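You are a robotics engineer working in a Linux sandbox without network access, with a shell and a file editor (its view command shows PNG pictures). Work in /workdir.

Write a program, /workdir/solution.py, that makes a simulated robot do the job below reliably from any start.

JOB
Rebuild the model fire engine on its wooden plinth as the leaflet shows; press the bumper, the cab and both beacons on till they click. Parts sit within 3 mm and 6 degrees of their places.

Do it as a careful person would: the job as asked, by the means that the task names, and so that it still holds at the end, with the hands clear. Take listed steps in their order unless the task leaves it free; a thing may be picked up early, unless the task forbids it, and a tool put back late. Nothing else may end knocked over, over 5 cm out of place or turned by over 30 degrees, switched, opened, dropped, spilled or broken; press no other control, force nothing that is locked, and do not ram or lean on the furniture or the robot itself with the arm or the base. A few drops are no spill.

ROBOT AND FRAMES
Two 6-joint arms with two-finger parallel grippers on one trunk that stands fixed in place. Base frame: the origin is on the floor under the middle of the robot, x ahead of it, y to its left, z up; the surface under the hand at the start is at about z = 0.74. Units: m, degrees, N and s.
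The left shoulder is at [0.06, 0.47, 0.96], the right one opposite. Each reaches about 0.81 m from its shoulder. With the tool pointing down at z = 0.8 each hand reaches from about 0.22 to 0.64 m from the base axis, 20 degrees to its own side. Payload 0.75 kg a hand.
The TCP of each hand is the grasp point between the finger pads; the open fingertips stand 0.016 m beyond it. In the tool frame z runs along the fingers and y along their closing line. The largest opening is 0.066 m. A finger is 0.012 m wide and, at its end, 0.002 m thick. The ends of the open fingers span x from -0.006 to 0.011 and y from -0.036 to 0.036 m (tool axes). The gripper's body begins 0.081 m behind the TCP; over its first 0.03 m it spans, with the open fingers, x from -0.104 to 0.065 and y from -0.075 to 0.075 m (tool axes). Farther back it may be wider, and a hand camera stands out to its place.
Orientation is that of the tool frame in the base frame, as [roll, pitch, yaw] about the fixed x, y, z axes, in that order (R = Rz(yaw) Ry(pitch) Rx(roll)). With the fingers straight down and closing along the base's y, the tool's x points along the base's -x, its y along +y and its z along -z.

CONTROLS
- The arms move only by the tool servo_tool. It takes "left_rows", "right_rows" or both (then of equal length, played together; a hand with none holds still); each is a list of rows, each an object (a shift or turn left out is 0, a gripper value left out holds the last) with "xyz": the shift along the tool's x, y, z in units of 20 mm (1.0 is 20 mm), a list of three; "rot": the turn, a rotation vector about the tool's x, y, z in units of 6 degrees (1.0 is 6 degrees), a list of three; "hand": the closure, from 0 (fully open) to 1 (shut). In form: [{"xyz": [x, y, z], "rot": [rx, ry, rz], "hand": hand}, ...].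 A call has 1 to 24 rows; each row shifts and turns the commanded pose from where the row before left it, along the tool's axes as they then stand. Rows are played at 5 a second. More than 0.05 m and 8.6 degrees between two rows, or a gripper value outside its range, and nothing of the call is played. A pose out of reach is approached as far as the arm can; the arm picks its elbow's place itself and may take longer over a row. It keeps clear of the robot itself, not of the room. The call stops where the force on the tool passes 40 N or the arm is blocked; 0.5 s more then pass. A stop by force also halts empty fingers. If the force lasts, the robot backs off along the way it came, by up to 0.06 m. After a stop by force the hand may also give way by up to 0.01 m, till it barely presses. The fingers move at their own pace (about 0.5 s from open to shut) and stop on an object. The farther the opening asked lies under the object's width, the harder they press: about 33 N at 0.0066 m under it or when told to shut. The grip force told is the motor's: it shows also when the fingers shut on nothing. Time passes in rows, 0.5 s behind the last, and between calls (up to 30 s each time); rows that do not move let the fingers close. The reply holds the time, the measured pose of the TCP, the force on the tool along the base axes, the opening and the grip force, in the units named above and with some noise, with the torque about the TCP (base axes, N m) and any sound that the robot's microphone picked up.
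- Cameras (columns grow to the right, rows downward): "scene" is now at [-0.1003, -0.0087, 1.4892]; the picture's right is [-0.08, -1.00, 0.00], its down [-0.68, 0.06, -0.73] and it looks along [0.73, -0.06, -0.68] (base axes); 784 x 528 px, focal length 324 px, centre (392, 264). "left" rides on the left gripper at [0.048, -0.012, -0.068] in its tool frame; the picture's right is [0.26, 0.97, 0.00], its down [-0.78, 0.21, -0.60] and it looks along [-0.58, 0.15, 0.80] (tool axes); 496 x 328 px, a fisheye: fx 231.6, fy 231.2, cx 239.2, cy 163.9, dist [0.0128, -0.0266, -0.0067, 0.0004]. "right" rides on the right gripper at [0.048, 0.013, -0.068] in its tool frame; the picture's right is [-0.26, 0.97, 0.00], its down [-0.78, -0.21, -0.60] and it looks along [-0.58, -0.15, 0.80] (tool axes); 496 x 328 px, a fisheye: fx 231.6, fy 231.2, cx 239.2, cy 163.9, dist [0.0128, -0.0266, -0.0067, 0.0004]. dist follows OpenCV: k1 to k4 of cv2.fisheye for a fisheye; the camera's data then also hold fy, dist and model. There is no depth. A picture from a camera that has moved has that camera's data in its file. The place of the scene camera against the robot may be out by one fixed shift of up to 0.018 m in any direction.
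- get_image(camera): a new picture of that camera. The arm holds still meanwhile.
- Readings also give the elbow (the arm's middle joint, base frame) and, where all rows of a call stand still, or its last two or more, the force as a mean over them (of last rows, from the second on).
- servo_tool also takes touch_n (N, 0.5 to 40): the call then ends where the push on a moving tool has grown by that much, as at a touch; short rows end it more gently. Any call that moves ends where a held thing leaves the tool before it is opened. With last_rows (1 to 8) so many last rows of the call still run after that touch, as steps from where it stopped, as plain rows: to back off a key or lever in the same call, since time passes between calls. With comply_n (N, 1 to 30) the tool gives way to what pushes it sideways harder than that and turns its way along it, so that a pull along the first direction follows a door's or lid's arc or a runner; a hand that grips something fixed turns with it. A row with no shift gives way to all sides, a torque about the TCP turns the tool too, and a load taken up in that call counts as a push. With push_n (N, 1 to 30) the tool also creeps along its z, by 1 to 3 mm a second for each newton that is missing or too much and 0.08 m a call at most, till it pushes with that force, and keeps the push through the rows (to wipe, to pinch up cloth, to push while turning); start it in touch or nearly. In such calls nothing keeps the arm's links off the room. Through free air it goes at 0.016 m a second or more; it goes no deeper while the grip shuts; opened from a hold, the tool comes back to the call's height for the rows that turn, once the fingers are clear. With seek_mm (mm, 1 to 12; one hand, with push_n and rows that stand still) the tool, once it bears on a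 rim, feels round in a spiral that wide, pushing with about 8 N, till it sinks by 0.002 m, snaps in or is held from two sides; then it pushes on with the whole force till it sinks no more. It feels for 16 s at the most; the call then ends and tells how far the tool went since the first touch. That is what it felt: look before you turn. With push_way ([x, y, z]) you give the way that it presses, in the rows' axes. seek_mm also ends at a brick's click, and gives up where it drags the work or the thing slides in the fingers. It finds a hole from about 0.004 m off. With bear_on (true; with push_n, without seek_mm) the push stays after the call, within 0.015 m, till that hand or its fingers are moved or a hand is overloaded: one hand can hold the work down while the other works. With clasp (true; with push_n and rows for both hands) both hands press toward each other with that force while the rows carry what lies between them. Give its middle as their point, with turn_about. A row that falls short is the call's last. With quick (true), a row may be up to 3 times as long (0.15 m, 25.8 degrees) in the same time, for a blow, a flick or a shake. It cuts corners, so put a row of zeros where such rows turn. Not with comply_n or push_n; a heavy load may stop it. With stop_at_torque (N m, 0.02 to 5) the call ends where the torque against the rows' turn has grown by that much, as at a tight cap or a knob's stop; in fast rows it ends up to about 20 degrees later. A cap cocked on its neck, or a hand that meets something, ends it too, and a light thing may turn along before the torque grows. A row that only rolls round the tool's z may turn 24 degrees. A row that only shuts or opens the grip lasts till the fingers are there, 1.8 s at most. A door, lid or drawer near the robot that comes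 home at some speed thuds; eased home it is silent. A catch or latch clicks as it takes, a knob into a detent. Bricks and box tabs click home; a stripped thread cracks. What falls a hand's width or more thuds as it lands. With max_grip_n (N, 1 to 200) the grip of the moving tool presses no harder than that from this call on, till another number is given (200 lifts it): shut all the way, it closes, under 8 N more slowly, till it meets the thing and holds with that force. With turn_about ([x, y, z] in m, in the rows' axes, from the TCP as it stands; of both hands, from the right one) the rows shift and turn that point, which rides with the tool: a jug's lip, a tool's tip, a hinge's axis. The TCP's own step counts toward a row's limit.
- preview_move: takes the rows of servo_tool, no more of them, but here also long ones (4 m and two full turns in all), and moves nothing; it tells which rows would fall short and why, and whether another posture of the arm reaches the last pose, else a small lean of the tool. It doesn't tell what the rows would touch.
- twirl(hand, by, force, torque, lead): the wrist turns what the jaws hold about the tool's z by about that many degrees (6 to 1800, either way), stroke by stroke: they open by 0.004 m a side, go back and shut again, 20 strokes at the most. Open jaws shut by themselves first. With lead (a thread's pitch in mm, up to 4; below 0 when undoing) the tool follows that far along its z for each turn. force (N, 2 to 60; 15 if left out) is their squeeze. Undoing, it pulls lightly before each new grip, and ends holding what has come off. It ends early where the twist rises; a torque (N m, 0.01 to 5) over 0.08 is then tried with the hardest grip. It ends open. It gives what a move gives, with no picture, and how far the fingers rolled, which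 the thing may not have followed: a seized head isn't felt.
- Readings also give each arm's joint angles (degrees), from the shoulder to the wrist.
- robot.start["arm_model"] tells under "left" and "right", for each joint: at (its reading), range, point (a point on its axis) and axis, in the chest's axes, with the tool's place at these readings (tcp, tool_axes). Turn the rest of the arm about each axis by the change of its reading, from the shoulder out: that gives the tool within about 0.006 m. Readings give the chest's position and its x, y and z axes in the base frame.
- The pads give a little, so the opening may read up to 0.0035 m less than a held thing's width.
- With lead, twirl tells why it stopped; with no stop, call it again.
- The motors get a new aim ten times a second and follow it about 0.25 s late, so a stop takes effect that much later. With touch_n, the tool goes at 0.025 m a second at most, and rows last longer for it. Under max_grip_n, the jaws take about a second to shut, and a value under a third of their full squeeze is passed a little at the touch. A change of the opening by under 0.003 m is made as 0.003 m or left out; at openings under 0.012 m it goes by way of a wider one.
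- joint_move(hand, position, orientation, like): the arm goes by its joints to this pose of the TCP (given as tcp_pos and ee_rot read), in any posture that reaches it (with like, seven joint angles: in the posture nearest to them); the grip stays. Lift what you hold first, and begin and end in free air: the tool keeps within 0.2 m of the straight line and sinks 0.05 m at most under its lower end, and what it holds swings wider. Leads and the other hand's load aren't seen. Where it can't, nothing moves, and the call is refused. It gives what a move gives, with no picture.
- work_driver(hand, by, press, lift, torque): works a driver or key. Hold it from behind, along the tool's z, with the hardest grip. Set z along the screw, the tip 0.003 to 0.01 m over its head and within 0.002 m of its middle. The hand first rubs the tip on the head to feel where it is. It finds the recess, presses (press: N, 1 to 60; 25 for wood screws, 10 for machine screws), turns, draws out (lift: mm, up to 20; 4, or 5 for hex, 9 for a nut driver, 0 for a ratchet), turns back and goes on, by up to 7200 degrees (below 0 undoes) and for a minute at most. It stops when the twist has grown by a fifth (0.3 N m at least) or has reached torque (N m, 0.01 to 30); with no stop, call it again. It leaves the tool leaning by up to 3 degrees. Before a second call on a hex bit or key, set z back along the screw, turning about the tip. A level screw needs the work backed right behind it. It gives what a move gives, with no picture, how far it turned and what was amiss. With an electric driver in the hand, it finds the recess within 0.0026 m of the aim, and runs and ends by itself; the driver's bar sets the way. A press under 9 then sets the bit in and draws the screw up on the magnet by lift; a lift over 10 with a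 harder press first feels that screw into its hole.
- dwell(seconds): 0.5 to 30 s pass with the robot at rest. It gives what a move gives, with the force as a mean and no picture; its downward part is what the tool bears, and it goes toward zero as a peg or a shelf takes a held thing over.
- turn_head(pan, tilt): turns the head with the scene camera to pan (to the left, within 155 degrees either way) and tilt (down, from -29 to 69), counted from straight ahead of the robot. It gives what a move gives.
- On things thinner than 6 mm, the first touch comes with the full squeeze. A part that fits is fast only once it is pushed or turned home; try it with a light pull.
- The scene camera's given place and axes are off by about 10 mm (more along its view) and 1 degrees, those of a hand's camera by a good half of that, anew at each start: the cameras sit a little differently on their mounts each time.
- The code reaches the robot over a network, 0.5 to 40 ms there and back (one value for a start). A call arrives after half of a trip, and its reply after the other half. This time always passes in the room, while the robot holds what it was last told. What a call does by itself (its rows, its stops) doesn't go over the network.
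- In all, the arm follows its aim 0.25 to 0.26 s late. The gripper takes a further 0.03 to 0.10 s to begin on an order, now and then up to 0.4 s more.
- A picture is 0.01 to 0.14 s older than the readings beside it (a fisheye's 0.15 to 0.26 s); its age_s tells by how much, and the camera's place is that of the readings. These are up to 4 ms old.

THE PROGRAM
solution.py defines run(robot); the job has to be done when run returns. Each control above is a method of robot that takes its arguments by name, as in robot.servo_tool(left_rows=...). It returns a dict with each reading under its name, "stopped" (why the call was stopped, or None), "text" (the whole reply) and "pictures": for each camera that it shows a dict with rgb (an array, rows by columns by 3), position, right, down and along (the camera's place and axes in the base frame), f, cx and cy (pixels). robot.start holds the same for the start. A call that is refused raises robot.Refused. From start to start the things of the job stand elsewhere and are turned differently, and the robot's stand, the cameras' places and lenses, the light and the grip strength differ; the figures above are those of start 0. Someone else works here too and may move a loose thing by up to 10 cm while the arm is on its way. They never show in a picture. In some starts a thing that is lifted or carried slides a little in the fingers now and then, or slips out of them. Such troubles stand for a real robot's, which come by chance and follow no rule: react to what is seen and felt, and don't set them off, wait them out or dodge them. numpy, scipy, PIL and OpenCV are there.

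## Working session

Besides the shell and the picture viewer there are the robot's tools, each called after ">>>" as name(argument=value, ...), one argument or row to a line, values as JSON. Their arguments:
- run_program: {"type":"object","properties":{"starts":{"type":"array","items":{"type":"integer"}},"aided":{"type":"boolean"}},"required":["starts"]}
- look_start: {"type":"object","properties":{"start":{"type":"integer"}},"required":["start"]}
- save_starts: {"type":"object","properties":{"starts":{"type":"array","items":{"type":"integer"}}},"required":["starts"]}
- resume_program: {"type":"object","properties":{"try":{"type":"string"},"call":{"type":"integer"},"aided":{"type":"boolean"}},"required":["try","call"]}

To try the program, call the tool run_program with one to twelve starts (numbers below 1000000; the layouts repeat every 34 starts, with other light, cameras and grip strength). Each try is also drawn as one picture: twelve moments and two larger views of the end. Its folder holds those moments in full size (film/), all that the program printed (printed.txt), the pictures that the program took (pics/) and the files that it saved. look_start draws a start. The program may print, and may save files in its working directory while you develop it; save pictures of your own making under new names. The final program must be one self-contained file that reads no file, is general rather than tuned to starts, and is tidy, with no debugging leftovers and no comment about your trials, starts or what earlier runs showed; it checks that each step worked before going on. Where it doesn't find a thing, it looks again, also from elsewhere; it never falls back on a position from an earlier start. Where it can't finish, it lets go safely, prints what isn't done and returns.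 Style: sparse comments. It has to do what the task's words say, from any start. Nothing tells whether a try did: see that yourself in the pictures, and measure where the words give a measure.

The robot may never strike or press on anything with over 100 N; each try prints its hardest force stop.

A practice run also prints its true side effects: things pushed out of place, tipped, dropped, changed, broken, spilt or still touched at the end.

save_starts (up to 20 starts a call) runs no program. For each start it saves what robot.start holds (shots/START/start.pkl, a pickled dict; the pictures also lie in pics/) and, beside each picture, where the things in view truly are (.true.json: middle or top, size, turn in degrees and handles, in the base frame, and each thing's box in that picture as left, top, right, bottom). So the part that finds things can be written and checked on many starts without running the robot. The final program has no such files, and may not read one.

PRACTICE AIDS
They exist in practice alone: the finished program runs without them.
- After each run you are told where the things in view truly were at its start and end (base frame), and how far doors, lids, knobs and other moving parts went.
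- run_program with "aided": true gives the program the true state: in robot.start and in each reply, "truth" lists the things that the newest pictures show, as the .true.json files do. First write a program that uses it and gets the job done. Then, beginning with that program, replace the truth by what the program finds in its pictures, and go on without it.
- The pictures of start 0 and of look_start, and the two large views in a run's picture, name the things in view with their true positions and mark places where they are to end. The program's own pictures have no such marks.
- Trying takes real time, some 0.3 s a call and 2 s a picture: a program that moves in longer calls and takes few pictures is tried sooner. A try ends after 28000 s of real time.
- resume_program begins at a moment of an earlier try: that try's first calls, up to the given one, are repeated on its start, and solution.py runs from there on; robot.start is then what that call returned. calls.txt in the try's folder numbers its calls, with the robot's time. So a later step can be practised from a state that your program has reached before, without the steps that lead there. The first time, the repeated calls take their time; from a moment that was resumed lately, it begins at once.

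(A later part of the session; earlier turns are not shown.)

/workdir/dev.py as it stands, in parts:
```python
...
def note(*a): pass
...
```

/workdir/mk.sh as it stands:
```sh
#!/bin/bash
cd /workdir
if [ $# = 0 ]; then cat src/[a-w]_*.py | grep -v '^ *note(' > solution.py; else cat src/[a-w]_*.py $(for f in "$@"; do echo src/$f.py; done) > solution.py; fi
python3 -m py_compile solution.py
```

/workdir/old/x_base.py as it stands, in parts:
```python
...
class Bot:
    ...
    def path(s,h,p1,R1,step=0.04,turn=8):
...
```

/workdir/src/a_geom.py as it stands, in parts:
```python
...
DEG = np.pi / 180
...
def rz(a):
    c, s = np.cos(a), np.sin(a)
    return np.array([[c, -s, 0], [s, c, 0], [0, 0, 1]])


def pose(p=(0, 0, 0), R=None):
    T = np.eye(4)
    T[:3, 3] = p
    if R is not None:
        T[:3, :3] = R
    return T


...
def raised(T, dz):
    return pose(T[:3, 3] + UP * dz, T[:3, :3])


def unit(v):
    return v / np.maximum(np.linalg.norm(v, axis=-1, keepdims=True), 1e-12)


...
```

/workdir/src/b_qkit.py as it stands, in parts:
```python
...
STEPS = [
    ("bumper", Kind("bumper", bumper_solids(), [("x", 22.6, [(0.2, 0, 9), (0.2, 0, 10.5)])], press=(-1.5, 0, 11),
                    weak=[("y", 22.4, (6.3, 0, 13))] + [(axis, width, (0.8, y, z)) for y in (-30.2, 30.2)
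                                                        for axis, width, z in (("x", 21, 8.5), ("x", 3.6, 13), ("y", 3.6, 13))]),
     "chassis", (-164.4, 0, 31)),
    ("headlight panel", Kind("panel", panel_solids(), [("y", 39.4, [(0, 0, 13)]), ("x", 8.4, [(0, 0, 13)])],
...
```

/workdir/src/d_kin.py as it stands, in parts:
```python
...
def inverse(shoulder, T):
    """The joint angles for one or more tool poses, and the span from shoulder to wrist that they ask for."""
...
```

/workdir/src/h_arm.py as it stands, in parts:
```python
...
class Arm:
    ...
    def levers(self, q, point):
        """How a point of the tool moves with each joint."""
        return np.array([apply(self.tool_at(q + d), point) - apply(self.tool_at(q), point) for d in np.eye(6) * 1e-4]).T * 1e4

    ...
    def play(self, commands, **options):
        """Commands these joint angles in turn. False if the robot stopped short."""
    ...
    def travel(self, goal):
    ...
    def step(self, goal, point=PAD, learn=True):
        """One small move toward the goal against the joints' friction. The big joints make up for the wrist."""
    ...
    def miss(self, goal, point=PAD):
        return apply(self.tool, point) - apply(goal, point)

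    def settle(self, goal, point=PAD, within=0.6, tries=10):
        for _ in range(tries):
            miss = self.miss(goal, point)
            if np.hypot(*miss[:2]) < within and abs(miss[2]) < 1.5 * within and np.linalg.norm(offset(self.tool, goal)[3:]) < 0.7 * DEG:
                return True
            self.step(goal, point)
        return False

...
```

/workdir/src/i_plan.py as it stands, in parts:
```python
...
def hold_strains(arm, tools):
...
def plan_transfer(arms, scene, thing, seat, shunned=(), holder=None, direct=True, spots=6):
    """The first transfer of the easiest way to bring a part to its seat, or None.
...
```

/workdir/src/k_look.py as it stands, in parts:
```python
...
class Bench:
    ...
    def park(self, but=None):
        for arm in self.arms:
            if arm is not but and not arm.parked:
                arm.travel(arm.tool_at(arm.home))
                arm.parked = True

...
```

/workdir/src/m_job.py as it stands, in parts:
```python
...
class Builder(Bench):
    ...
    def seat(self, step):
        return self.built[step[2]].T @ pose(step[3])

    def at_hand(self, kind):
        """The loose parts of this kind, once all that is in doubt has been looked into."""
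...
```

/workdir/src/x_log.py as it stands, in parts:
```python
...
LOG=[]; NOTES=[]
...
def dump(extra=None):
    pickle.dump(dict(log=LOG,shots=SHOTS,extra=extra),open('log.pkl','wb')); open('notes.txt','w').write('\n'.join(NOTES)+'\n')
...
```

```bash
cd /workdir && cat src/g_scene.py src/x_log.py src/y1.py
```

```text
# What is known of the table

class Thing:
    def __init__(self, shape, T, kind=None):
        self.shape, self.T, self.kind = shape, T, kind
        self.pictures, self.merit, self.lead = [], 2.0, 1.0

    @property
    def centre(self):
        return apply(self.T, self.shape.middle)

    @property
    def doubtful(self):
        return self.merit < 1.2 or self.lead < 0.15

    def gone(self, pic):
        """Whether the picture shows the bare table where it is thought to lie."""
        if apply(self.T, self.shape.corners)[:, 2].min() > 3 or sharpness(pic, self.centre) < 0.25:
            return False
        evidence = evidence_at(pic, apply(self.T, self.shape.aspect(self.T, pic.T[:3, 3], 200)[0]), ANY)
        return (evidence < -0.5).sum() > max(0.25 * len(evidence), 0.45 * np.count_nonzero(evidence))

    @property
    def length(self):
        """The direction of its longer side, or nothing for a round thing."""
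        return self.T[:3, self.shape.size[:2].argmax()] * (np.ptp(self.shape.size[:2]) > 1)


class Scene:
    def __init__(self):
        self.board = Thing(Shape([block(MAT, *BOARD, (TABLE, 0))], 2), pose())
        self.things, self.midline, self.floor = [self.board], 0.0, TABLE

    @contextlib.contextmanager
    def sharing(self, things):
        """Counts these things in for a while."""
        self.things += things
        try:
            yield
        finally:
            self.things = [thing for thing in self.things if thing not in things]

    def gap(self, shape, T, skip=(), within=12.0):
        """How far the shape at T is from the table and all on it, told up to 'within'."""
        best = min(apply(T, shape.corners)[:, 2].min() - self.floor, within)
        centre = apply(T, shape.middle)
        for thing in self.things:
            if thing not in skip and np.linalg.norm(thing.centre - centre) < thing.shape.radius + shape.radius + best:
                best = min(best, gap_between(shape, T, thing.shape, thing.T, within))
        return best

    def hand_gap(self, tool, opening, skip=(), within=12.0):
        fingers = min(self.gap(FINGER, T, skip, within) for T in finger_poses(tool, opening))
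        return min(fingers, self.gap(BODY, tool, skip, within + 4) - 4)

    def blocks(self, eye, target):
        """Whether anything but what lies at the target stands in the line of sight."""
        end = target + 12 * unit(eye - target)
        return any(thing.shape.hides(apply(inv(thing.T), eye), apply(inv(thing.T), [end]))[0]
                   for thing in self.things[1:] if np.linalg.norm(thing.centre - target) > 5)

    def screens(self, thing, eye):
        """The things that may stand between the eye and this one."""
        sight, out = thing.centre - eye, []
        for other in self.things[1:]:
            t = np.clip((other.centre - eye) @ sight / (sight @ sight), 0, 1)
            if other is not thing and np.linalg.norm(eye + t * sight - other.centre) < other.shape.radius + thing.shape.radius:
                out.append((other.shape, other.T))
        return out

    def fit(self, thing, pictures, prior, **options):
        views = [(pic, np.eye(4), self.screens(thing, pic.T[:3, 3])) for pic in pictures]
        return fit_shape(thing.shape, thing.T, views, prior, **options)

    def refit(self, thing, pictures, prior, reaches=(3, 2), stride=2.5):
        """Moves the thing to its best fit, also trying from places beside it. Gives the share of its outline that is met."""
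        T, _, share = self.fit(thing, pictures, prior, reaches=reaches)
        for _ in range(3):
            tries = []
            for axis, sign in itertools.product(np.argsort(np.abs(T[2, :3]))[:2], (1, -1)):
                thing.T = T @ pose(sign * stride * np.eye(3)[axis])
                for reach in ((4, 3), (2,)):
                    thing.T, _, met = self.fit(thing, pictures, prior, reaches=reach)
                tries.append((met, thing.T))
            met, best = max(tries, key=lambda pair: pair[0])
            if met < max(share + 0.07, 0.8):
                break
            share, T = met, best
        thing.T = T
        return share

    def unexplained(self, pic, skip=()):
        """The picture without the things that are known."""
        free = pic.free
        for thing in self.things[1:]:
            if thing not in skip:
                free = free & ~grown(pic.covered(thing.shape.solids, thing.T), 4 if thing.kind else 9)
        view = pic.seen_from(pic.T, free)
        view.whole = pic
        return view

    def likeness(self, thing, pic):
        """How well a picture bears out that the thing lies where it is thought to."""
        (score,), (area,) = colour_score(thing.shape, [thing.T], [self.unexplained(pic, [thing])])
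        return score / max(area, 1) + self.fit(thing, [pic], spread(0.01, 0.01), reaches=(2,))[2]

    def favours(self, pic, thing, A, B=None):
        """From -1 to 1, how much better the picture's colours suit the thing at A than at B, or than its absence."""
        places = [T for T in (A, B) if T is not None]
        cover = np.any([pic.covered(thing.shape.solids, T) for T in places], 0) & pic.free
        uv, eye = pic.pixels[cover][thinned(cover.sum(), 1500)], pic.T[:3, 3]
        rays = pic.ray(uv) @ pic.T[:3, :3].T

        def over(shape, T, depths, paints):
            depth, paint, _ = shape.cast(apply(inv(T), eye), rays @ T[:3, :3], T[2, :3])
            return np.minimum(depth, depths), np.where(depth < depths, paint, paints)

        behind = np.full(len(uv), np.inf), np.full(len(uv), TOP)
        for other in self.things:
            behind = behind if other is thing else over(other.shape, other.T, *behind)
        a, b = ((behind if T is None else over(thing.shape, T, *behind))[1] for T in (A, B))
        i = np.flatnonzero((a != b) & (np.minimum(a, b) >= 0))
        colour = sample(tints(pic), uv) - pic.mat
        logs = np.log([likelihood(paint, colour) + 0.3 for paint in LOOKS])
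        return np.tanh((logs[a[i], i] - logs[b[i], i]) / 3).sum() / (len(i) + 10)

    def unseen(self, pictures, weights):
        """Where to look next: at what lies unexplained, else at the table that has been seen least."""
        cells, evidence, seen = plan_view([self.unexplained(pic) for pic in pictures])
        need = weights(cells[..., :2]) * (np.maximum(1 - seen / 0.4, 0) + 60 * (evidence > 0.25))
        for thing in self.things[1:]:
            need *= thing.shape.distance(apply(inv(thing.T), cells.reshape(-1, 3)), 9).reshape(need.shape) > 8
        need = blur(need, 30 / CELL)
        return cells.reshape(-1, 3)[need.argmax()]

    def weigh(self, kind, peaks, views):
        """A loose part fitted from each of these poses, and from those that it is easily taken for."""
        pictures, fits = [view.whole for view in views], []
        starts = [climb(kind.shape, resting(kind.shape, T), views) for T in peaks]
        starts += [T @ mistake for T in [T for T in starts if T[2, 2] > 0.9][:1] for mistake in kind.mistakes]
        for T in starts:
            fit = Thing(kind.shape, None, kind)
            for reaches in ((5, 3), (3, 2)):
                fit.T = resting(kind.shape, T)
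                T, _, fit.share = self.fit(fit, pictures, rest_prior(fit, 3, 8), reaches=reaches)
            (fit.score,), (fit.area,) = colour_score(kind.shape, [T], views)
            fit.T, fit.pictures, fit.red = T, pictures, red_match(kind.shape, T, views)
            fits.append(fit)
        return fits

    def explain(self, kinds, cells, views):
        """The best fit of each kind that may be what lies on these cells."""
        centre, size, _ = cv2.minAreaRect(cells[:, :2].astype(np.float32))
        views = best_views(views, cells[thinned(len(cells), 50)], 4 + (max(size) > 150) * 2)
        hues = sum(np.maximum(evidence_at(pic, cells[:, None], np.arange(ANY)), 0).sum(0) for pic in views)
        peaks = {}
        for kind in kinds:
            length = kind.shape.size.max()
            if 0.3 * max(size) < length < 2.2 * max(size) + 10 and hues[kind.paints].max() > 0.5 * hues.max():
                peaks[kind] = search(kind, views, np.array(centre), min(8 + abs(max(size) - length) / 2, 60))
        least = max([0.62 * found[0][0] for found in peaks.values()] + [10])
        fits = [self.weigh(kind, [T for score, T in found[:16] if score > least], views) for kind, found in peaks.items()]
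        return [champion(some, max(fit.area for fit in sum(fits, []))) for some in fits if some]

    def missing(self, kinds):
        return list((Counter(kinds) - Counter(thing.kind for thing in self.things)).elements())

    def detect(self, kinds, pictures, least=0.8):
        """Finds the missing parts of these kinds among what lies unexplained in the pictures, and adds them."""
        kinds, found, known = self.missing(kinds), [], {}
        views = [self.unexplained(pic) for pic in pictures if kinds]
        while kinds and views:
            patches = blobs(views)
            worth, fits = np.zeros((len(patches), len(kinds))), {}
            for i, cells in enumerate(patches):
                key = (*np.rint(cells.mean(0) / 2), len(cells) // 8)
                if key not in known:
                    known[key] = self.explain(set(kinds), cells, views)
                for fit, (j, kind) in itertools.product(known[key], enumerate(kinds)):
                    if fit.kind is kind and fit.merit > least:
                        worth[i, j], fits[i, j] = (fit.merit - 0.6) * fit.score ** 0.15, fit
            chosen = [fits[pair] for pair in zip(*linear_sum_assignment(-worth)) if pair in fits]
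            if not chosen:
                break
            bar = min(max(fit.merit for fit in chosen) - 0.15, 1.25)
            for fit in sorted(chosen, key=lambda fit: -fit.score):
                if fit.merit >= bar and all(gap_between(fit.shape, fit.T, other.shape, other.T, 1) > -2 for other in found):
                    self.things.append(fit)
                    found.append(fit)
                    kinds.remove(fit.kind)
                    for view in views:
                        view.free = view.free & ~grown(view.covered(fit.shape.solids, fit.T), 4)
                elif fit.merit >= bar:
                    fit.merit = 0
        return found


def champion(fits, area):
    """The best of a part's fits. Its lead tells by how much it beats those in other poses."""
    for fit in fits:
        fit.merit = fit.score / max(area, 1) + fit.share - 0.07 * (fit.T[2, 2] < 0.7) - 0.03 * (fit.T[2, 2] < -0.7)
    best = max(fits, key=lambda fit: fit.merit + 0.6 * fit.red)
    best.lead = min((best.merit - fit.merit + 0.6 * (best.red - fit.red) for fit in fits if fit.kind.differ(fit.T, best.T)), default=1)
    return best


def resting(shape, T):
    """The pose in which a thing with T's lower face lies there: flat, or across the board's edge."""
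    down = np.argmax(np.abs(T[2, :3]))
    normal = T[:3, down] * np.sign(T[2, down])
    R = turn(unit(np.cross(normal, UP)) * np.arccos(min(normal[2], 1))) @ T[:3, :3]
    centre = apply(T, shape.middle)
    beyond = np.abs(centre[:2]) - BOARD
    tips = [np.eye(3)]
    if -1 < beyond.max() < shape.radius:
        away = unit(np.maximum(beyond, 0) if beyond.min() > 0 else np.eye(2)[beyond.argmax()]) * np.sign(centre[:2])
        tips = [turn(np.cross(UP, [*away, 0]) * a * DEG) for a in range(30)]
    points = (shape.probes - shape.middle) @ np.swapaxes(np.array(tips) @ R, 1, 2)
    out = (np.abs(points[..., :2] + centre[:2]) - BOARD).max(2)
    heights = (np.clip(-8 * out, TABLE, 0) - points[..., 2]).max(1)
    k = np.argmin(heights + 0.002 * np.arange(len(tips)))
    return pose([*centre[:2], heights[k]], tips[k] @ R) @ pose(-shape.middle)


def rest_prior(thing, shift, angle):
    """How a thing at rest can be off: freely along the table, hardly at all in height and tilt."""
    beyond = (np.abs(thing.centre[:2]) - BOARD).max()
    if np.abs(thing.T[2, :3]).max() < 0.9998 or abs(beyond) < 4:
        return spread(np.array([shift, shift, 1.0]), np.array([2.5, 2.5, angle]))
    return spread(np.array([shift, shift, 0.1]), np.array([0.1, 0.1, angle]))


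def gap_between(a, A, b, B, within):
    relative = inv(B) @ A
    return min(b.distance(apply(relative, a.probes), within).min(), a.distance(apply(inv(relative), b.probes), within).min())


def find_board(pic):
    """The board's pose in the base frame, roughly, from the head's picture."""
    step, top = 4.0, 748.0
    x, y = np.meshgrid(np.arange(-100, 1000, step), np.arange(-800, 800, step))
    bright = blur(pic.rgb, 1.0).sum(2) > 1.5 * np.median(pic.rgb.sum(2)[pic.green]) if pic.green.any() else pic.green
    merit = np.where(pic.green, 1, np.where(bright, -0.7, 0)).astype(np.float32) * pic.free
    found = []
    for yaw in np.arange(-20, 20.1, 0.5) * DEG:
        cells = sample(merit, pic.project(np.stack([x, y, np.full_like(x, top)], 2) @ rz(yaw).T))
        cover = cv2.blur(cells, tuple(int(n) for n in 2 * BOARD / step), borderType=cv2.BORDER_CONSTANT)
        best = cover > cover.max() - 0.002
        found.append((cover.max(), pose(rz(yaw) @ [x[best].mean(), y[best].mean(), top], rz(yaw))))
    cover, T = max(found, key=lambda pair: pair[0])
    return T if cover > 0.35 else None


def fit_board(pic, T):
    """Refines the board's pose by its outline, allowing for the play of the head camera's mount."""
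    lever = np.eye(6)
    lever[:3, 3:] = np.cross(np.eye(3), T[:3, 3] - pic.T[:3, 3]).T
    doubt = lever @ np.linalg.inv(spread(12, 1.2)) @ lever.T + np.linalg.inv(spread(np.array([40, 40, 0.1]), np.array([0.01, 0.01, 5])))
    return fit_shape(Scene().board.shape, T, [(pic, np.eye(4), [])], np.linalg.inv(doubt), (10, 7, 5, 3, 2, 2), most=500)[0]


def find_easel(pic):
    """The pose of the leaflet's stand, by its print."""
    grey = np.log(pic.rgb.sum(2) + 30)
    printed = np.minimum(blur(np.abs(blur(grey, 0.6) - blur(grey, 2)), 2) / 0.025, 1)
    v, u = (a.ravel() for a in np.meshgrid(np.linspace(-0.09, 1.09, 14), np.linspace(-1.14, 1.14, 20)))
    weights = np.where((np.abs(u) < 1) & (np.abs(v - 0.5) < 0.5), 1, np.where(v > 0, -2, -0.5))
    sheet = np.c_[v * SHEET[0], u * SHEET[1], v * SHEET[2]]
    feet = np.array(list(itertools.product(np.arange(170, 420, 6), np.arange(-250, 250, 6), [TABLE])))
    found = []
    for yaw in np.arange(-24, 25, 3) * DEG:
        scores = sample(printed, pic.project(sheet @ rz(yaw).T + feet[:, None])) @ weights
        found.append((scores.max(), pose(feet[scores.argmax()], rz(yaw))))
    return max(found, key=lambda pair: pair[0])[1]


import pickle, time, traceback
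np.set_printoptions(suppress=True, linewidth=220, precision=2)
LOG=[]; NOTES=[]
def fmt(x): return ' '.join('%.2f'%v for v in np.r_[x[:3],x[3:]/DEG])
def note(*a): NOTES.append('[%d] '%len(LOG)+' '.join(str(x) for x in a).replace('np.float64','').replace('array',''))
class Spy:
    def __init__(s,robot):
        s.robot=robot; s.start=robot.start; s.Refused=robot.Refused; s.truth={}; s.n=0; s.see(robot.start); s.cpu=0
    def see(s,r):
        for t in r.get('truth') or []:
            k=t['name']
            if 'beacon' in k:
                ks=[n for n in s.truth if 'beacon' in n]
                d=[np.linalg.norm(np.array(s.truth[n]['centre'])-t['centre']) for n in ks]
                k=ks[int(np.argmin(d))] if ks and (min(d)<.005 or len(ks)==2) else 'amber beacon %d'%len(ks)
            s.truth[k]=t
    def __getattr__(s,name):
        def call(**kw):
            r=getattr(s.robot,name)(**kw); s.see(r); d=dict(r)
            if r.get('pictures'):
                d['pictures']={}
                for c,p in r['pictures'].items(): s.n+=1; d['pictures'][c]={k:v for k,v in p.items() if k!='rgb'}; d['pictures'][c]['n']=s.n
            LOG.append((name,kw,d))
            odd=[l for l in r.get('text','').split('\n') if l and not l.startswith(('time','left','right','chest','head','stops so','stopped in'))]
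            if name!='get_image' and (odd or r.get('stopped')): note('   >>',name,str(r.get('stopped'))[:110],odd)
            return r
        return call
NAMES={'bumper':'front bumper','headlight panel':'headlight panel','siren':'siren','bell':'brass bell','interior':'cab interior','cab':'fire engine cab','left beacon':'amber beacon 0','right beacon':'amber beacon 1','cradle':'boom cradle','engine cover':'engine cover','ladder':'yellow ladder','locker':'tool locker','turret':'boom turret','main boom':'main boom','basket boom':'basket boom','basket':'rescue basket','chassis':'fire engine chassis'}
SHOTS=[]
_look=Arm.look
def look(self):
    g=self.cal.camera(self.q); p=_look(self); p.n=self.robot.n
    if not p.sure or np.abs(offset(p.T,g)[:3]).max()>1.5: note('   look',self.side,p.n,p.sure,fmt(offset(p.T,g)))
    SHOTS.append(dict(n=p.n,side=self.side,T=p.T,mount=self.mount,opening=p.opening,call=len(LOG),things=[(t.kind.name,t.T) for t in self.scene.things if t.kind],load=(self.load.thing.kind.name,self.load.place) if self.load else None))
    return p
Arm.look=look
_settle=Arm.settle
def settle(self,goal,point=PAD,**k):
    n=len(LOG); m=self.miss(goal,point); r=_settle(self,goal,point,**k)
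    if not r or len(LOG)-n>5: note('   settle',r,len(LOG)-n,m,'->',self.miss(goal,point),offset(self.tool,goal)[3:]/DEG,'trim',self.trim/DEG)
    return r
Arm.settle=settle
def dump(extra=None):
    pickle.dump(dict(log=LOG,shots=SHOTS,extra=extra),open('log.pkl','wb')); open('notes.txt','w').write('\n'.join(NOTES)+'\n')
B=[]
def truth_pose(t):
    return B[0].W@pose([*np.array(t['centre'][:2])*1000,t['foot_top_z'][0]*1000],rz(t['yaw']*DEG))
def versus(thing):
    """the truth of this thing against the estimate: centre shift, yaw, true tilt"""
    b=B[0]
    if getattr(b,'W',None) is None: return ''
    name=NAMES[next(n for n,k,*_ in STEPS+[('chassis',CHASSIS)] if k is thing.kind)].rstrip(' 01')
    ts=[t for k,t in b.robot.truth.items() if k.startswith(name)]
    if not ts: return 'no truth'
    d,t=min(((apply(b.W,np.array(t['centre'])*1000)-thing.centre,t) for t in ts),key=lambda p:np.linalg.norm(p[0]))
    return 'TRUTH %s yaw %.0f tilt %s/%.0f'%(d.round(1),rotvec(truth_pose(t)[:3,:3]@thing.T[:3,:3].T)[2]/DEG,t.get('tilt',0),np.arccos(min(1,thing.T[2,2]))/DEG)
_find=Bench.find
def find(self,kinds,*a,**k):
    t0=time.process_time(); was=list(self.scene.things); _find(self,kinds,*a,**k); tr=self.robot.truth; r=[t for t in self.scene.things if t not in was]
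    if len(r)>10 and tr:
        ok=[x for x in r if x.kind.name!='beacon' and NAMES[next(n for n,k,*_ in STEPS if k is x.kind)] in tr]
        A=np.array([tr[NAMES[next(n for n,k,*_ in STEPS if k is x.kind)]]['centre'] for x in ok])*1000; Q=np.array([x.centre for x in ok]); keep=np.ones(len(A),bool)
        for lim in (20,5,2.5,0):
            a=A[keep]-A[keep].mean(0); b=Q[keep]-Q[keep].mean(0)
            th=np.arctan2((a[:,0]*b[:,1]-a[:,1]*b[:,0]).sum(),(a[:,:2]*b[:,:2]).sum()); self.W=pose(Q[keep].mean(0)-rz(th)@A[keep].mean(0),rz(th))
            e=np.linalg.norm(apply(self.W,A)-Q,axis=1); keep=e<max(lim,np.median(e)*2)
    for x in r:
        if len(r)<=10 or x.merit<1.2 or x.lead<.15 or tr and x in ok and e[ok.index(x)]>2.5: note('   found',x.kind.name,x.centre.round(),'%.2f %.2f'%(x.merit,x.lead),versus(x))
    note('   find took %.0f s'%(time.process_time()-t0))
Bench.find=find
_in_hand=Builder.in_hand
def in_hand(self,arm,pic,*a):
    P=arm.load.place; _in_hand(self,arm,pic,*a); note('   in hand',pic.n,fmt(offset(arm.load.place,P)),'width %.1f'%arm.width,versus(arm.load.thing))
Builder.in_hand=in_hand
_locate=Builder.locate
def locate(self,thing,pic,*a,**k):
    P=thing.T; r=_locate(self,thing,pic,*a,**k); note('   locate',pic.n,fmt(offset(thing.T,P)),'share %.2f'%r,versus(thing)); return r
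Builder.locate=locate
_inspect=Builder.inspect
def inspect(self,thing,*a):
    ok=_inspect(self,thing,*a); note('   RESULT',thing.kind.name,self.robot.n,ok,versus(thing)); return ok
Builder.inspect=inspect
_init=Builder.__init__
def init(self,robot): _init(self,robot); B.append(self)
Builder.__init__=init
CKPT={}; ALLKINDS={k.name:k for k in [CHASSIS]+[s[1] for s in STEPS]}
def checkpoint(b,tag):
    ts=b.scene.things
    CKPT[len(LOG)]=copy.deepcopy(dict(tag=tag,arms=[{k:(vars(v) if k=='cal' else v) for k,v in vars(a).items() if k not in('robot','scene','load')} for a in b.arms],
        loads=[a.load and dict(vars(a.load),thing=ts.index(a.load.thing)) for a in b.arms],
        things=[(t.kind and t.kind.name,t.T) for t in ts],built={n:ts.index(t) for n,t in b.built.items()},clues=b.clues,
        midline=b.scene.midline,W=getattr(b,'W',None),truth=b.robot.truth))
    note('CKPT',tag)
def restore(b,c):
    for a,d in zip(b.arms,c['arms']):
        vars(a.cal).update(d.pop('cal')); vars(a).update(d)
    fixed=[b.scene.board.shape,EASEL,WALL,FOOT]
    ts=b.scene.things=[Thing(ALLKINDS[k].shape,T,ALLKINDS[k]) if k else Thing(fixed[i],T) for i,(k,T) in enumerate(c['things'])]
    b.scene.board,b.easel,b.scene.midline,b.W,b.robot.truth=ts[0],ts[1],c['midline'],c['W'],c['truth']
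    b.built={n:ts[i] for n,i in c['built'].items()}; b.clues=c.get('clues',[])
    for a,l in zip(b.arms,c['loads']):
        if l: a.load=Load.__new__(Load); vars(a.load).update(l,thing=ts[l['thing']])
_transfer=Builder.transfer
def transfer(self,step,*a): checkpoint(self,step[0]); return _transfer(self,step,*a)
Builder.transfer=transfer
_press_home=Builder.press_home
def press_home(self,thing): checkpoint(self,'press '+thing.kind.name); return _press_home(self,thing)
Builder.press_home=press_home
RESUME=None; EXPERIMENT=None
_run=run
def run(robot):
    spy=Spy(robot)
    try:
        if RESUME:
            start,cs=pickle.load(open('/workdir/runs/%s/ckpt.pkl'%RESUME[0],'rb')); spy.start=start; b=Builder(spy); restore(b,cs[RESUME[1]]); LOG.extend([('old',{},{})]*RESUME[1])
            (EXPERIMENT or Builder.build)(b)
        else: _run(spy)
    except Exception: note(traceback.format_exc()); print(traceback.format_exc()[-600:])
    finally:
        b=B[0]; import resource; note('cpu %.0f rss %.0f'%(time.process_time(),resource.getrusage(0).ru_maxrss/1024))
        print('built',len(b.built)-1,'calls',len(LOG),'pictures',spy.n,'troubles',[n.split('TROUBLE')[1] for n in NOTES if 'TROUBLE' in n])
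        dump(dict(W=getattr(b,'W',None),built={n:t.T for n,t in b.built.items()},easel=b.easel.T))
        pickle.dump((spy.start,CKPT),open('ckpt.pkl','wb'))
RESUME=('023_start124',305)
def EXPERIMENT(b):
    arm=b.arms[0]; data=[]; rng=np.random.default_rng(1)
    plan=plan_transfer(b.arms,b.scene,b.at_hand(STEPS[3][1])[0],b.seat(STEPS[3]))
    goal=raised(plan.goal@plan.grasp,45); P=np.array([3.9,0,22.5])
    arm.travel(goal)
    def shift(d): arm.play([inverse(arm.shoulder,pose(d)@arm.told)[0]])
    for trial in range(14):
        for pol in 'ABCE':
            g=pose([*rng.uniform(-4,4,2),0])@goal; n=len(LOG)
            arm.settle(raised(g,4),P,within=.8,tries=6); ok=arm.settle(raised(g,2),P,within=.45); n1=len(LOG)
            path=[arm.miss(g,P)]
            if pol in 'BC': arm.relax(); path.append(arm.miss(g,P))
            base=arm.q-sag(arm.q)+arm.trim
            for k in range(14):
                if pol=='A': arm.step(raised(g,.5-1.5*k),P,learn=False)
                if pol=='B': shift([0,0,-1.2])
                if pol=='C': shift([*(-.4*arm.miss(g,P)[:2]),-1.2])
                if pol=='E': arm.play([base+np.eye(6)[1]*(.6+.15*k)*DEG])
                path.append(arm.miss(g,P))
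                if path[-1][2]<-2: break
            data.append((pol,ok,n1-n,np.array(path)))
    pickle.dump(data,open('bench.pkl','wb'))
```

```bash
cd /workdir && cat bn.py && cat pk.py && cat src/e_load.py
```

```text
from dev import *
d=pickle.load(open('runs/%s/bench.pkl'%sys.argv[1],'rb')); rad=unit(np.array([float(v) for v in (sys.argv[2:4] or (.75,-.66))])); F=np.array([rad,[-rad[1],rad[0]]])
for pol in dict.fromkeys(r[0] for r in d):
    x=[r for r in d if r[0]==pol]; out=[]
    for _,ok,n,P in x:
        row=[F@P[0,:2]]
        for h in (0,-1.5):
            i=np.argmax(P[:,2]<h) if (P[:,2]<h).any() else len(P)-1; u=0 if i==0 or P[i,2]>h else (h-P[i,2])/(P[i-1,2]-P[i,2]); row.append(F@(P[i]*(1-u)+P[i-1]*u)[:2])
        out.append(np.ravel(row))
    out=np.array(out); e=np.hypot(out[:,2],out[:,3])
    print(pol,'n',len(x),'settled %.2f in %.1f, steps %.1f'%(np.mean([r[1] for r in x]),np.mean([r[2] for r in x]),np.mean([len(r[3]) for r in x])),'mean',out.mean(0),'sd',out.std(0),'err med %.2f rms %.2f max %.2f'%(np.median(e),np.sqrt((e**2).mean()),e.max()))
# peck statistics: pk.py glob...
from dev import *
import re
rows=[]
for f in sorted(sum((glob.glob('runs/%s*/notes.txt'%a) for a in sys.argv[1:]),[])):
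    name=None; cur=[]; k=0
    def flush():
        global cur,k
        if cur:
            kind=next(s[1] for s in STEPS if s[0]==name); P=np.array(cur); ok=P[-1,2]<min(kind.entry,7.3)-2.2; tip=min(kind.entry,7.3)
            i=np.argmax(P[:,2]<tip+.3) if (P[:,2]<tip+.3).any() else len(P)-1
            u=0 if i==0 or P[i,2]>tip else (tip-P[i,2])/(P[i-1,2]-P[i,2]); at=P[i]*(1-u)+P[i-1]*u
            rows.append((f[5:-10],name,k,ok,at,len(P))); k+=1; cur=[]
    for l in open(f):
        m=re.search(r'PLAN (.*) (left|right) cost',l)
        if m: flush(); name=m[1]; k=0
        m=re.search(r'down \S+ \[([^\]]*)\]',l)
        if m and 'set down' not in l: cur.append([float(v) for v in m[1].split()])
        else:
            if 'down' not in l and '>>' not in l: flush()
    flush()
for s in STEPS:
    r=[x for x in rows if x[1]==s[0]]; first=[x for x in r if x[2]==0]
    e=np.array([np.hypot(*x[4][:2]) for x in first])
    print('%-16s n %2d first ok %2d pecks %s err med %.2f p90 %.2f'%(s[0],len(first),sum(x[3] for x in first),np.bincount([x[2] for x in r]).tolist(),np.median(e),np.percentile(e,90)),'fail at',[x[4][:2].round(1).tolist() for x in first if not x[3]])
e=np.array([np.hypot(*x[4][:2]) for x in rows if x[2]==0]); print(np.percentile(e,[50,75,90,97]))


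def texture(pic):
    """At each pixel, the run of the edge there and the slope of the brightness."""
    g = np.log(blur(pic.rgb, 0.8) + 20)
    gx, gy = (cv2.Sobel(g, cv2.CV_32F, *d, scale=1 / 8) for d in ((1, 0), (0, 1)))
    xx, yy, xy = (gx * gx).sum(2), (gy * gy).sum(2), (gx * gy).sum(2)
    norm = xx + yy + 0.03 ** 2
    slopes = [d.sum(2) * np.sqrt(norm / 3) for d in (gx, gy)]
    return np.dstack([xx - yy, 2 * xy, *slopes]) * (pic.free / norm)[..., None]


class Load:
    """A part in a hand, and how it looked when it was gripped. Its pictures are seen from the tool's frame."""

    def __init__(self, thing, place, width, pic):
        self.thing, self.place, self.width, self.origin = thing, place, width, thing.T
        marks, cover = texture(pic), pic.covered(thing.shape.solids, place)
        marks[~grown(cover, -2), 2:] = 0
        chosen = grown(cover, 1) & (np.linalg.norm(marks[..., :2], axis=2) > 0.25)
        some, camera = thinned(chosen.sum(), 400), inv(place) @ pic.T
        eye, rays = camera[:3, 3], pic.ray(pic.pixels[chosen][some]) @ camera[:3, :3].T
        depths, rim = thing.shape.cast(eye, rays)[0], thing.shape.outline(eye, 400)[0][:, :3] - eye
        depths = np.where(np.isfinite(depths), depths, np.linalg.norm(rim[(rays @ unit(rim).T).argmax(1)], axis=1))
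        self.points, self.marks = eye + rays * depths[:, None], marks[chosen][some]

    def match(self, pic, image, places):
        uv = pic.project(self.points @ np.swapaxes(places[:, :3, :3], 1, 2) + places[:, None, :3, 3])
        return (sample(image, uv) * self.marks).sum((1, 2)) / max((self.marks ** 2).sum(), 1)

    def follow(self, pic, down):
        """Finds the part anew; it may have slid, most likely down, or swung between the pads."""
        image, shape, view = texture(pic), self.thing.shape, [(pic, np.eye(4), [])]
        down, swing = unit(down * [1, 0, 1]), min(1 / shape.radius, 4 * DEG)
        axes = np.array([np.cross([0, 1, 0], down), down])

        def moved(place, moves):
            T = np.tile(np.eye(4), (len(moves), 1, 1))
            T[:, :3, :3] = Rotation.from_rotvec(moves[:, 2:] * [0, swing, 0]).as_matrix()
            T[:, :3, 3] = PAD + moves[:, :2] @ axes
            return T @ pose(-PAD) @ place

        def costs(places):
            T = places @ inv(self.place)
            aside, slid = axes @ (T[:, :3, :3] @ PAD + T[:, :3, 3] - PAD).T
            angle = np.abs(np.arctan2(T[:, 0, 2], T[:, 0, 0]))
            cost = 0.03 * np.abs(aside) + np.maximum(0.006 * slid, -0.02 * slid) + 0.006 * angle / swing + 0.03 * np.sqrt(angle / DEG)
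            return (cost + 0.02) * np.minimum(aside ** 2 + slid ** 2 / 2 + (angle / swing) ** 2, 1)

        coarse = np.array(list(itertools.product(range(-4, 5), range(-8, 13), range(-7, 8))))
        near = np.array(list(itertools.product(np.arange(-2, 3) / 4, repeat=3)))
        places = moved(self.place, coarse)
        merits, guesses = self.match(pic, blur(image, 1.2), places) - 0.5 * costs(places), [self.place]
        for _ in range(6):
            around = moved(places[merits.argmax()], 1.5 * near)
            guesses.append(around[(self.match(pic, image, around) - costs(around)).argmax()])
            merits[np.abs(coarse - coarse[merits.argmax()]).max(1) < 2] = -np.inf
        loose = spread(np.array([2, 0.2, 2]), np.array([0.3, 4, 0.3]))
        guesses.append(fit_shape(shape, self.place, view, loose, (10, 7, 5, 3, 2))[0])
        fits = [fit_shape(shape, guess, view, spread(np.array([0.3, 0.2, 0.2]), 0.5), (3, 2)) for guess in guesses]
        matches = [self.match(pic, image, moved(guess, near)).max() for guess in guesses]
        k = np.argmax(matches + 0.4 * np.array([fit[2] for fit in fits]) - costs(np.array(guesses)))
        note("   follow", k, "match %.2f/%.2f share %.2f/%.2f" % (matches[k], matches[0], fits[k][2], fits[0][2]))
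        self.place = fits[k][0]
```

```bash
cd /workdir && cat > src/y1.py <<'EOF'
RESUME=('023_start124',305)
def EXPERIMENT(b):
    data=[]; rng=np.random.default_rng(1)
    for where,(k,up) in enumerate(((3,45),(9,70),(12,70))):
        plan=plan_transfer(b.arms,b.scene,b.at_hand(STEPS[k][1])[0],b.seat(STEPS[k]))
        goal=raised(b.seat(STEPS[k])@pose(R=rz(0))@STEPS[k][1].grasps[0],up)
        tools=(raised(b.seat(STEPS[k]),up)@STEPS[k][1].spins)[:,None]@STEPS[k][1].grasps
        cs=[hold_strains(a,tools) for a in b.arms]; i=int(np.argmin([c.min() for c in cs])); arm=b.arms[i]; goal=tools[np.unravel_index(cs[i].argmin(),cs[i].shape)]
        P=np.array([3.9,0,22.5]); b.park(but=arm); arm.travel(goal); note('posture',arm.side,arm.q/DEG)
        rad=unit((goal[:3,3]-arm.cal.stand[:3,3])[:2])
        def shift(d): arm.play([inverse(arm.shoulder,pose(d)@arm.told)[0]])
        for trial in range(8):
            for pol in 'AFG':
                g=pose([*rng.uniform(-4,4,2),0])@goal; n=len(LOG)
                if pol=='A': arm.settle(raised(g,4),P,within=.8,tries=6); ok=arm.settle(raised(g,2),P,within=.45)
                else: ok=arm.settle(raised(g,9),P,within=1.0,tries=6)
                n1=len(LOG); path=[arm.miss(g,P)]; bias=np.zeros(3)
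                for j in range(18):
                    if pol=='A': arm.step(raised(g,.5-1.5*j),P)
                    if pol=='F' or pol=='G' and j<2:
                        arm.step(pose(-bias)@raised(g,7.5-1.2*j),P); bias[:2]+=.4*np.clip(arm.miss(g,P)[:2],-1,1)
                    elif pol=='G': shift([*(-.5*arm.miss(g,P)[:2]),-1.2])
                    path.append(arm.miss(g,P))
                    if path[-1][2]<-2: break
                data.append(('%d%s'%(where,pol),ok,n1-n,np.array(path),rad))
    pickle.dump(data,open('bench.pkl','wb'))
EOF
./mk.sh x_log y1
cat > bn.py <<'EOF'
from dev import *
d=pickle.load(open('runs/%s/bench.pkl'%sys.argv[1],'rb'))
for pol in sorted(set(r[0] for r in d)):
    x=[r for r in d if r[0]==pol]; out=[]
    for _,ok,n,P,rad in x:
        F=np.array([rad,[-rad[1],rad[0]]]); row=[]
        for h in (1.5,0,-1.5):
            i=np.argmax(P[:,2]<h) if (P[:,2]<h).any() else len(P)-1; u=0 if i==0 or P[i,2]>h else (h-P[i,2])/(P[i-1,2]-P[i,2]); row.append(F@(P[i]*(1-u)+P[i-1]*u)[:2])
        out.append(np.ravel(row))
    out=np.array(out); e=np.hypot(out[:,2],out[:,3])
    print(pol,'n',len(x),'settled %.2f in %.1f, steps %.1f'%(np.mean([r[1] for r in x]),np.mean([r[2] for r in x]),np.mean([len(r[3]) for r in x])),'mean',out.mean(0),'sd',out.std(0),'err med %.2f rms %.2f max %.2f'%(np.median(e),np.sqrt((e**2).mean()),e.max()))
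EOF
```

```text
(no output)
```

>>> resume_program(
  try="023_start124",
  call=305,
  aided=true,
)

```text
start 124: the program ran to its end; ended at 1127 s after 938 calls; force stops 0; side effects: none; picture: runs/029_start124/film.png
truly, at the start (base frame, m): fire engine chassis middle [0.495, -0.054, 0.784], turned -89.0 degrees; headlight panel middle [0.501, 0.283, 0.757], turned 137.0 degrees; brass bell middle [0.627, 0.247, 0.748], turned -48.0 degrees; siren middle [0.485, 0.171, 0.758], turned -73.0 degrees; cab interior middle [0.334, 0.357, 0.765], turned -51.0 degrees; engine cover middle [0.305, 0.208, 0.761], turned -106.0 degrees; tool locker middle [0.662, -0.337, 0.747], turned 59.0 degrees; yellow ladder middle [0.486, -0.371, 0.755], turned -58.0 degrees; boom cradle middle [0.387, -0.351, 0.767], turned -70.0 degrees; boom turret middle [0.357, -0.294, 0.764], turned -52.0 degrees; main boom middle [0.369, -0.046, 0.758], turned 88.0 degrees; basket boom middle [0.315, -0.07, 0.754], turned -88.0 degrees; rescue basket middle [0.367, -0.413, 0.76], turned 27.0 degrees; front bumper middle [0.506, 0.209, 0.756], turned -93.0 degrees; fire engine cab middle [0.583, 0.344, 0.778], turned 66.0 degrees; amber beacon middle [0.366, 0.194, 0.755], turned -38.0 degrees
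truly, at the end (base frame, m): fire engine chassis middle [0.495, -0.054, 0.784], turned -89.0 degrees; headlight panel middle [0.494, 0.104, 0.8], turned -89.0 degrees; brass bell middle [0.627, 0.247, 0.748], turned -48.0 degrees; siren middle [0.464, 0.109, 0.8], turned -88.0 degrees; cab interior middle [0.334, 0.357, 0.765], turned -51.0 degrees; engine cover middle [0.305, 0.207, 0.761], turned -106.0 degrees; tool locker middle [0.662, -0.337, 0.747], turned 59.0 degrees; yellow ladder middle [0.486, -0.371, 0.755], turned -58.0 degrees; boom cradle middle [0.387, -0.351, 0.767], turned -70.0 degrees; boom turret middle [0.357, -0.294, 0.764], turned -52.0 degrees; main boom middle [0.369, -0.046, 0.758], turned 88.0 degrees; basket boom middle [0.315, -0.07, 0.754], turned -88.0 degrees; rescue basket middle [0.367, -0.413, 0.76], turned 27.0 degrees; front bumper middle [0.494, 0.11, 0.788], turned -89.0 degrees; fire engine cab middle [0.583, 0.344, 0.778], turned 66.0 degrees; amber beacon middle [0.366, 0.194, 0.755], turned -38.0 degrees
built 3 calls 1243 pictures 0 troubles []
```

```bash
cd /workdir && grep posture runs/029_start124/notes.txt; ./py bn.py 029_start124; cat > /tmp/b1.py <<'EOF'
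from dev import *
d=pickle.load(open('runs/029_start124/bench.pkl','rb'))
for pol in sys.argv[1:]:
    print(pol)
    for r in [r for r in d if r[0]==pol][:6]:
        P=r[3]; print(' '.join('%.1f/%+.1f'%(p[2],p[:2]@r[4]) for p in P))
EOF
./py /tmp/b1.py 0F 0G 1F 1G 2G
```

```text
[306] posture left [-36.36  43.48  62.89  -3.97  59.55   7.2 ]
[638] posture right [ 38.69  43.89  54.75  23.17  63.98 115.63]
[946] posture right [35.93 32.41 71.16 -7.19 70.53 32.  ]
0A n 8 settled 0.62 in 10.1, steps 4.1 mean [ 0.45 -0.05  0.24 -0.07  0.21  0.17] sd [0.52 0.35 0.32 0.36 0.64 0.26] err med 0.43 rms 0.54 max 0.83
0F n 8 settled 1.00 in 3.2, steps 9.8 mean [-0.1   0.33 -0.06  0.11 -0.31 -0.16] sd [0.63 0.64 0.61 0.62 0.82 0.72] err med 0.89 rms 0.87 max 1.43
0G n 8 settled 1.00 in 2.6, steps 14.2 mean [-0.44  0.2  -0.4   0.19 -0.37  0.21] sd [0.9  0.45 0.87 0.45 0.71 0.43] err med 0.64 rms 1.08 max 2.14
1A n 8 settled 0.62 in 9.0, steps 4.1 mean [ 0.03  0.05 -0.03  0.06  0.45 -0.05] sd [0.4  0.28 0.47 0.25 0.48 0.44] err med 0.40 rms 0.54 max 0.85
1F n 8 settled 1.00 in 1.9, steps 10.4 mean [-0.11 -0.15 -0.35 -0.23 -0.12 -0.03] sd [0.51 0.34 0.69 0.25 0.64 0.46] err med 0.81 rms 0.85 max 1.21
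1G n 8 settled 1.00 in 2.5, steps 13.5 mean [ 0.31 -0.33  0.05 -0.43  0.29 -0.24] sd [0.59 0.77 0.5  0.64 0.56 0.46] err med 0.81 rms 0.92 max 1.36
2A n 8 settled 0.50 in 8.5, steps 4.0 mean [ 0.3  -0.21  0.44 -0.21  0.38 -0.11] sd [0.38 0.56 0.55 0.46 0.75 0.47] err med 0.90 rms 0.86 max 1.36
2F n 8 settled 1.00 in 1.6, steps 10.2 mean [-0.1   0.43 -0.38  0.39 -0.28 -0.17] sd [0.72 0.47 0.42 0.64 0.6  0.26] err med 0.70 rms 0.94 max 2.04
2G n 8 settled 1.00 in 2.4, steps 13.4 mean [ 0.23  0.22 -0.06  0.28 -0.06  0.23] sd [0.42 0.45 0.23 0.5  0.37 0.51] err med 0.60 rms 0.62 max 0.93
0F
9.1/+0.2 8.8/-0.3 7.3/+0.4 5.6/+0.1 4.8/-0.2 3.3/-0.0 0.7/-0.2 1.3/+1.1 -6.1/-1.5
9.3/+0.4 8.5/+0.3 8.6/+1.0 4.8/+0.4 3.4/-1.4 2.7/-1.3 2.6/+0.8 0.5/+0.4 0.6/+1.0 -1.7/+0.5 -4.4/-1.8
10.0/+0.1 9.6/+0.5 8.0/+0.2 4.4/-0.6 0.6/-1.8 2.0/-0.2 1.6/+0.2 -0.9/+0.5 -1.0/-0.3 -1.1/+1.2 -3.3/+0.3
10.0/-0.3 9.4/+0.8 6.2/-0.2 4.3/-0.9 4.7/+0.2 4.7/+0.5 2.3/+0.2 1.6/+0.5 -1.3/-0.8 -4.4/-1.0
9.4/-0.7 8.5/+1.1 6.0/-0.2 2.9/-0.6 8.6/+2.2 3.3/-0.2 3.1/-0.3 -0.1/+0.0 -2.4/-1.1
9.6/+0.2 10.3/+1.5 10.4/+2.5 7.3/+1.2 2.1/-1.5 1.9/-1.3 2.2/+0.0 -2.0/-1.7
0G
10.3/+0.0 9.0/-0.7 6.2/-0.2 4.9/-0.1 3.3/-0.3 3.2/-0.1 2.4/+0.1 1.1/+0.3 -0.5/-0.3 -2.2/-0.6
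9.6/+0.2 9.6/-0.2 8.8/+1.3 7.0/+0.8 4.3/-0.1 1.9/-1.3 1.7/-1.4 -0.3/-1.8 -2.7/-1.8
10.0/+0.5 9.6/+0.6 4.0/-1.8 3.8/-2.5 0.7/-2.2 -0.9/-1.6 -2.0/-0.3 -2.0/-0.1 -3.7/-0.7
8.9/-0.3 6.4/-1.1 6.9/+0.5 7.1/+1.1 6.7/+1.1 6.7/+0.5 6.6/+0.5 6.5/+0.9 5.4/+0.9 2.5/-0.0 2.2/+0.0 1.5/+0.1 1.1/+0.3 0.2/+0.3 -0.9/-0.0 -3.1/-0.2
7.8/+0.6 8.2/+0.5 8.3/+0.5 8.0/+0.7 6.9/-0.0 5.8/-0.2 5.8/+0.0 5.9/+0.3 6.1/+0.9 3.8/-0.2 3.9/+0.4 2.5/-0.3 2.4/-0.1 2.4/+0.2 1.9/-0.0 1.8/+0.5 0.5/-0.1 -0.4/-0.1 -0.5/+0.5
9.2/+0.9 9.3/+0.3 9.4/+1.0 8.5/+1.0 8.0/+1.2 5.2/-0.0 5.0/+0.4 3.8/+0.1 3.7/+0.5 2.4/+0.1 0.4/+0.0 -1.3/-0.6 -1.8/-0.5 -6.0/-1.2
1F
9.4/+0.3 7.0/-0.2 6.3/-0.2 6.4/+0.2 6.5/+1.6 0.8/-1.0 -0.1/-1.1 0.9/+1.9 0.4/+1.5 -2.4/-0.2
7.7/-0.3 9.4/+0.9 7.9/-0.3 5.5/-0.5 4.9/+0.4 0.3/-0.9 1.0/-0.2 0.7/+0.1 1.0/+1.2 -2.3/+1.1
8.6/+0.4 6.5/+0.0 6.0/-0.2 4.9/-0.0 4.9/+0.5 4.5/+0.3 -0.5/-0.9 -1.0/+0.8 -1.1/+0.6 -1.1/-0.5 -2.7/+0.7
8.9/+0.1 7.6/+0.1 5.5/+0.1 5.4/+0.1 3.3/-0.1 3.2/+1.3 1.6/+0.6 1.1/+0.1 -1.9/-1.0 -2.6/-0.9
9.8/+0.1 10.2/+0.4 6.6/-0.4 3.9/+0.1 3.1/+0.3 1.6/+0.2 2.0/-0.7 0.8/+0.1 0.5/+0.1 -1.8/-0.5 -2.7/+0.5
7.6/+0.2 7.4/-0.1 7.7/-0.2 6.0/+0.1 4.4/-0.4 2.0/+0.2 -0.9/-0.7 0.9/-0.9 -0.7/+1.3 -0.4/+0.7 -2.7/-0.1
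1G
10.3/+0.5 7.8/+0.2 6.8/-0.2 6.8/-0.1 6.5/+0.5 6.7/+1.5 6.5/+1.4 2.0/-0.0 2.0/+0.0 0.9/-0.1 0.7/-0.0 -0.4/-0.0 -0.7/+0.5 -1.7/+0.9 -5.0/-0.5
8.3/-0.5 8.3/+1.6 7.5/+0.2 7.4/+0.2 6.6/-0.1 6.3/+0.9 5.2/+1.2 4.9/+1.1 1.4/+0.4 -1.6/-0.5 -1.6/-0.3 -2.7/-0.1
9.4/+0.7 7.6/+0.6 6.8/-0.2 6.9/-0.3 6.7/+0.3 6.7/+0.6 5.5/+0.4 3.9/-0.1 1.6/-0.0 1.5/-0.0 1.6/+0.5 0.9/+0.8 -2.2/-0.1
10.2/-0.3 5.1/-0.8 6.1/-1.1 4.5/-0.7 4.5/-0.6 2.9/-0.4 2.5/-0.4 1.8/+0.4 2.0/+1.5 1.5/+1.6 -2.4/-0.0
9.5/-0.1 6.2/+0.1 5.4/-0.8 5.6/-0.8 5.8/-0.2 5.9/-0.2 6.2/+0.1 5.0/+0.2 4.9/+0.4 2.2/-0.2 -0.2/-0.9 -0.1/-0.8 0.0/+0.1 0.1/+0.2 -0.1/+1.2 -1.6/+0.8 -2.8/+0.4
8.1/-0.4 9.8/+1.0 4.8/-0.5 5.0/-0.3 3.9/-0.2 3.5/-0.0 3.6/+0.1 3.8/+0.5 2.7/+0.7 -0.9/-0.8 -0.8/-0.9 -0.6/-0.9 -0.1/-0.1 0.0/-0.0 0.3/+0.6 0.4/+1.4 -2.5/+0.8
2G
9.7/-0.6 7.8/+1.9 5.6/-0.8 5.6/-1.1 5.8/-0.5 5.8/+0.2 5.7/+0.6 4.7/+0.3 3.6/-0.1 3.7/-0.1 2.8/+0.2 2.8/+0.5 1.3/+0.5 0.2/+0.2 -0.7/+0.0 -1.3/+0.2 -1.3/+0.6 -3.6/-0.5
9.6/-0.4 9.7/+2.0 4.2/-1.3 3.4/-1.0 3.2/-0.6 0.5/-0.8 -0.1/-0.1 -2.0/-0.3 -2.6/+0.7
9.6/+0.3 7.4/-0.4 7.3/-0.0 6.9/+0.0 6.3/+0.2 6.3/+1.4 5.5/+1.4 3.2/+0.7 2.1/+0.5 0.1/-0.4 -0.5/+0.4 -0.8/+0.3 -2.1/-0.1
8.4/+0.1 8.0/+0.4 5.5/-0.4 5.4/-0.4 4.9/-0.1 4.0/+0.3 3.8/+0.2 3.4/+0.6 2.3/+0.7 1.3/+0.6 -0.7/-0.5 -2.1/-0.7
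7.8/-0.7 8.2/+0.6 6.6/+0.1 5.7/-0.3 5.2/-0.1 4.0/+0.1 3.2/+0.2 2.9/+0.1 1.7/+0.4 0.1/-0.1 -0.5/-0.1 -1.3/+0.1 -3.3/-0.1
9.2/+0.6 8.5/-0.8 7.5/-0.8 6.2/-0.7 5.3/+0.1 4.0/-0.1 2.7/+0.0 0.6/+0.1 0.1/+0.1 -1.9/-0.5 -3.1/-0.7
```

```bash
cd /workdir && cat > src/y1.py <<'EOF'
RESUME=('023_start124',305)
def EXPERIMENT(b):
    data=[]; rng=np.random.default_rng(2)
    for where,(k,up) in enumerate(((3,45),(9,70),(12,70))):
        tools=(raised(b.seat(STEPS[k]),up)@STEPS[k][1].spins)[:,None]@STEPS[k][1].grasps
        cs=[hold_strains(a,tools) for a in b.arms]; i=int(np.argmin([c.min() for c in cs])); arm=b.arms[i]; goal=tools[np.unravel_index(cs[i].argmin(),cs[i].shape)]
        P=np.array([3.9,0,22.5]); b.park(but=arm); arm.travel(goal); note('posture',arm.side,arm.q/DEG)
        rad=unit((goal[:3,3]-arm.cal.stand[:3,3])[:2])
        for trial in range(10):
            for pol in 'AKL':
                g=pose([*rng.uniform(-4,4,2),0])@goal; n=len(LOG)
                arc=arm.levers(arm.q,P)[:,1]; arc=arc/arc[2]
                at=(lambda dz: raised(g,dz)) if pol=='A' else (lambda dz: pose(arc*dz)@g)
                def off():
                    m=arm.miss(g,P); return np.linalg.norm(m-arc*m[2])
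                arm.settle(at(4),P,within=.8,tries=6)
                if pol=='A': ok=arm.settle(at(2),P,within=.45)
                else:
                    for j in range(10):
                        arm.step(at(2),P)
                        if ok:=(off()<.4 and .5<arm.miss(g,P)[2]<3.2): break
                n1=len(LOG); path=[arm.miss(g,P)]; dz=2; waits=0
                for j in range(18):
                    if pol=='L' and off()>.6 and path[-1][2]>0 and waits<5: waits+=1; dz=max(dz,.5)
                    else: dz-=1.5
                    arm.step(at(dz),P)
                    path.append(arm.miss(g,P))
                    if path[-1][2]<-1.6: break
                data.append(('%d%s'%(where,pol),ok,n1-n,np.array(path),rad))
    pickle.dump(data,open('bench.pkl','wb'))
EOF
./mk.sh x_log y1
```

```text
(no output)
```

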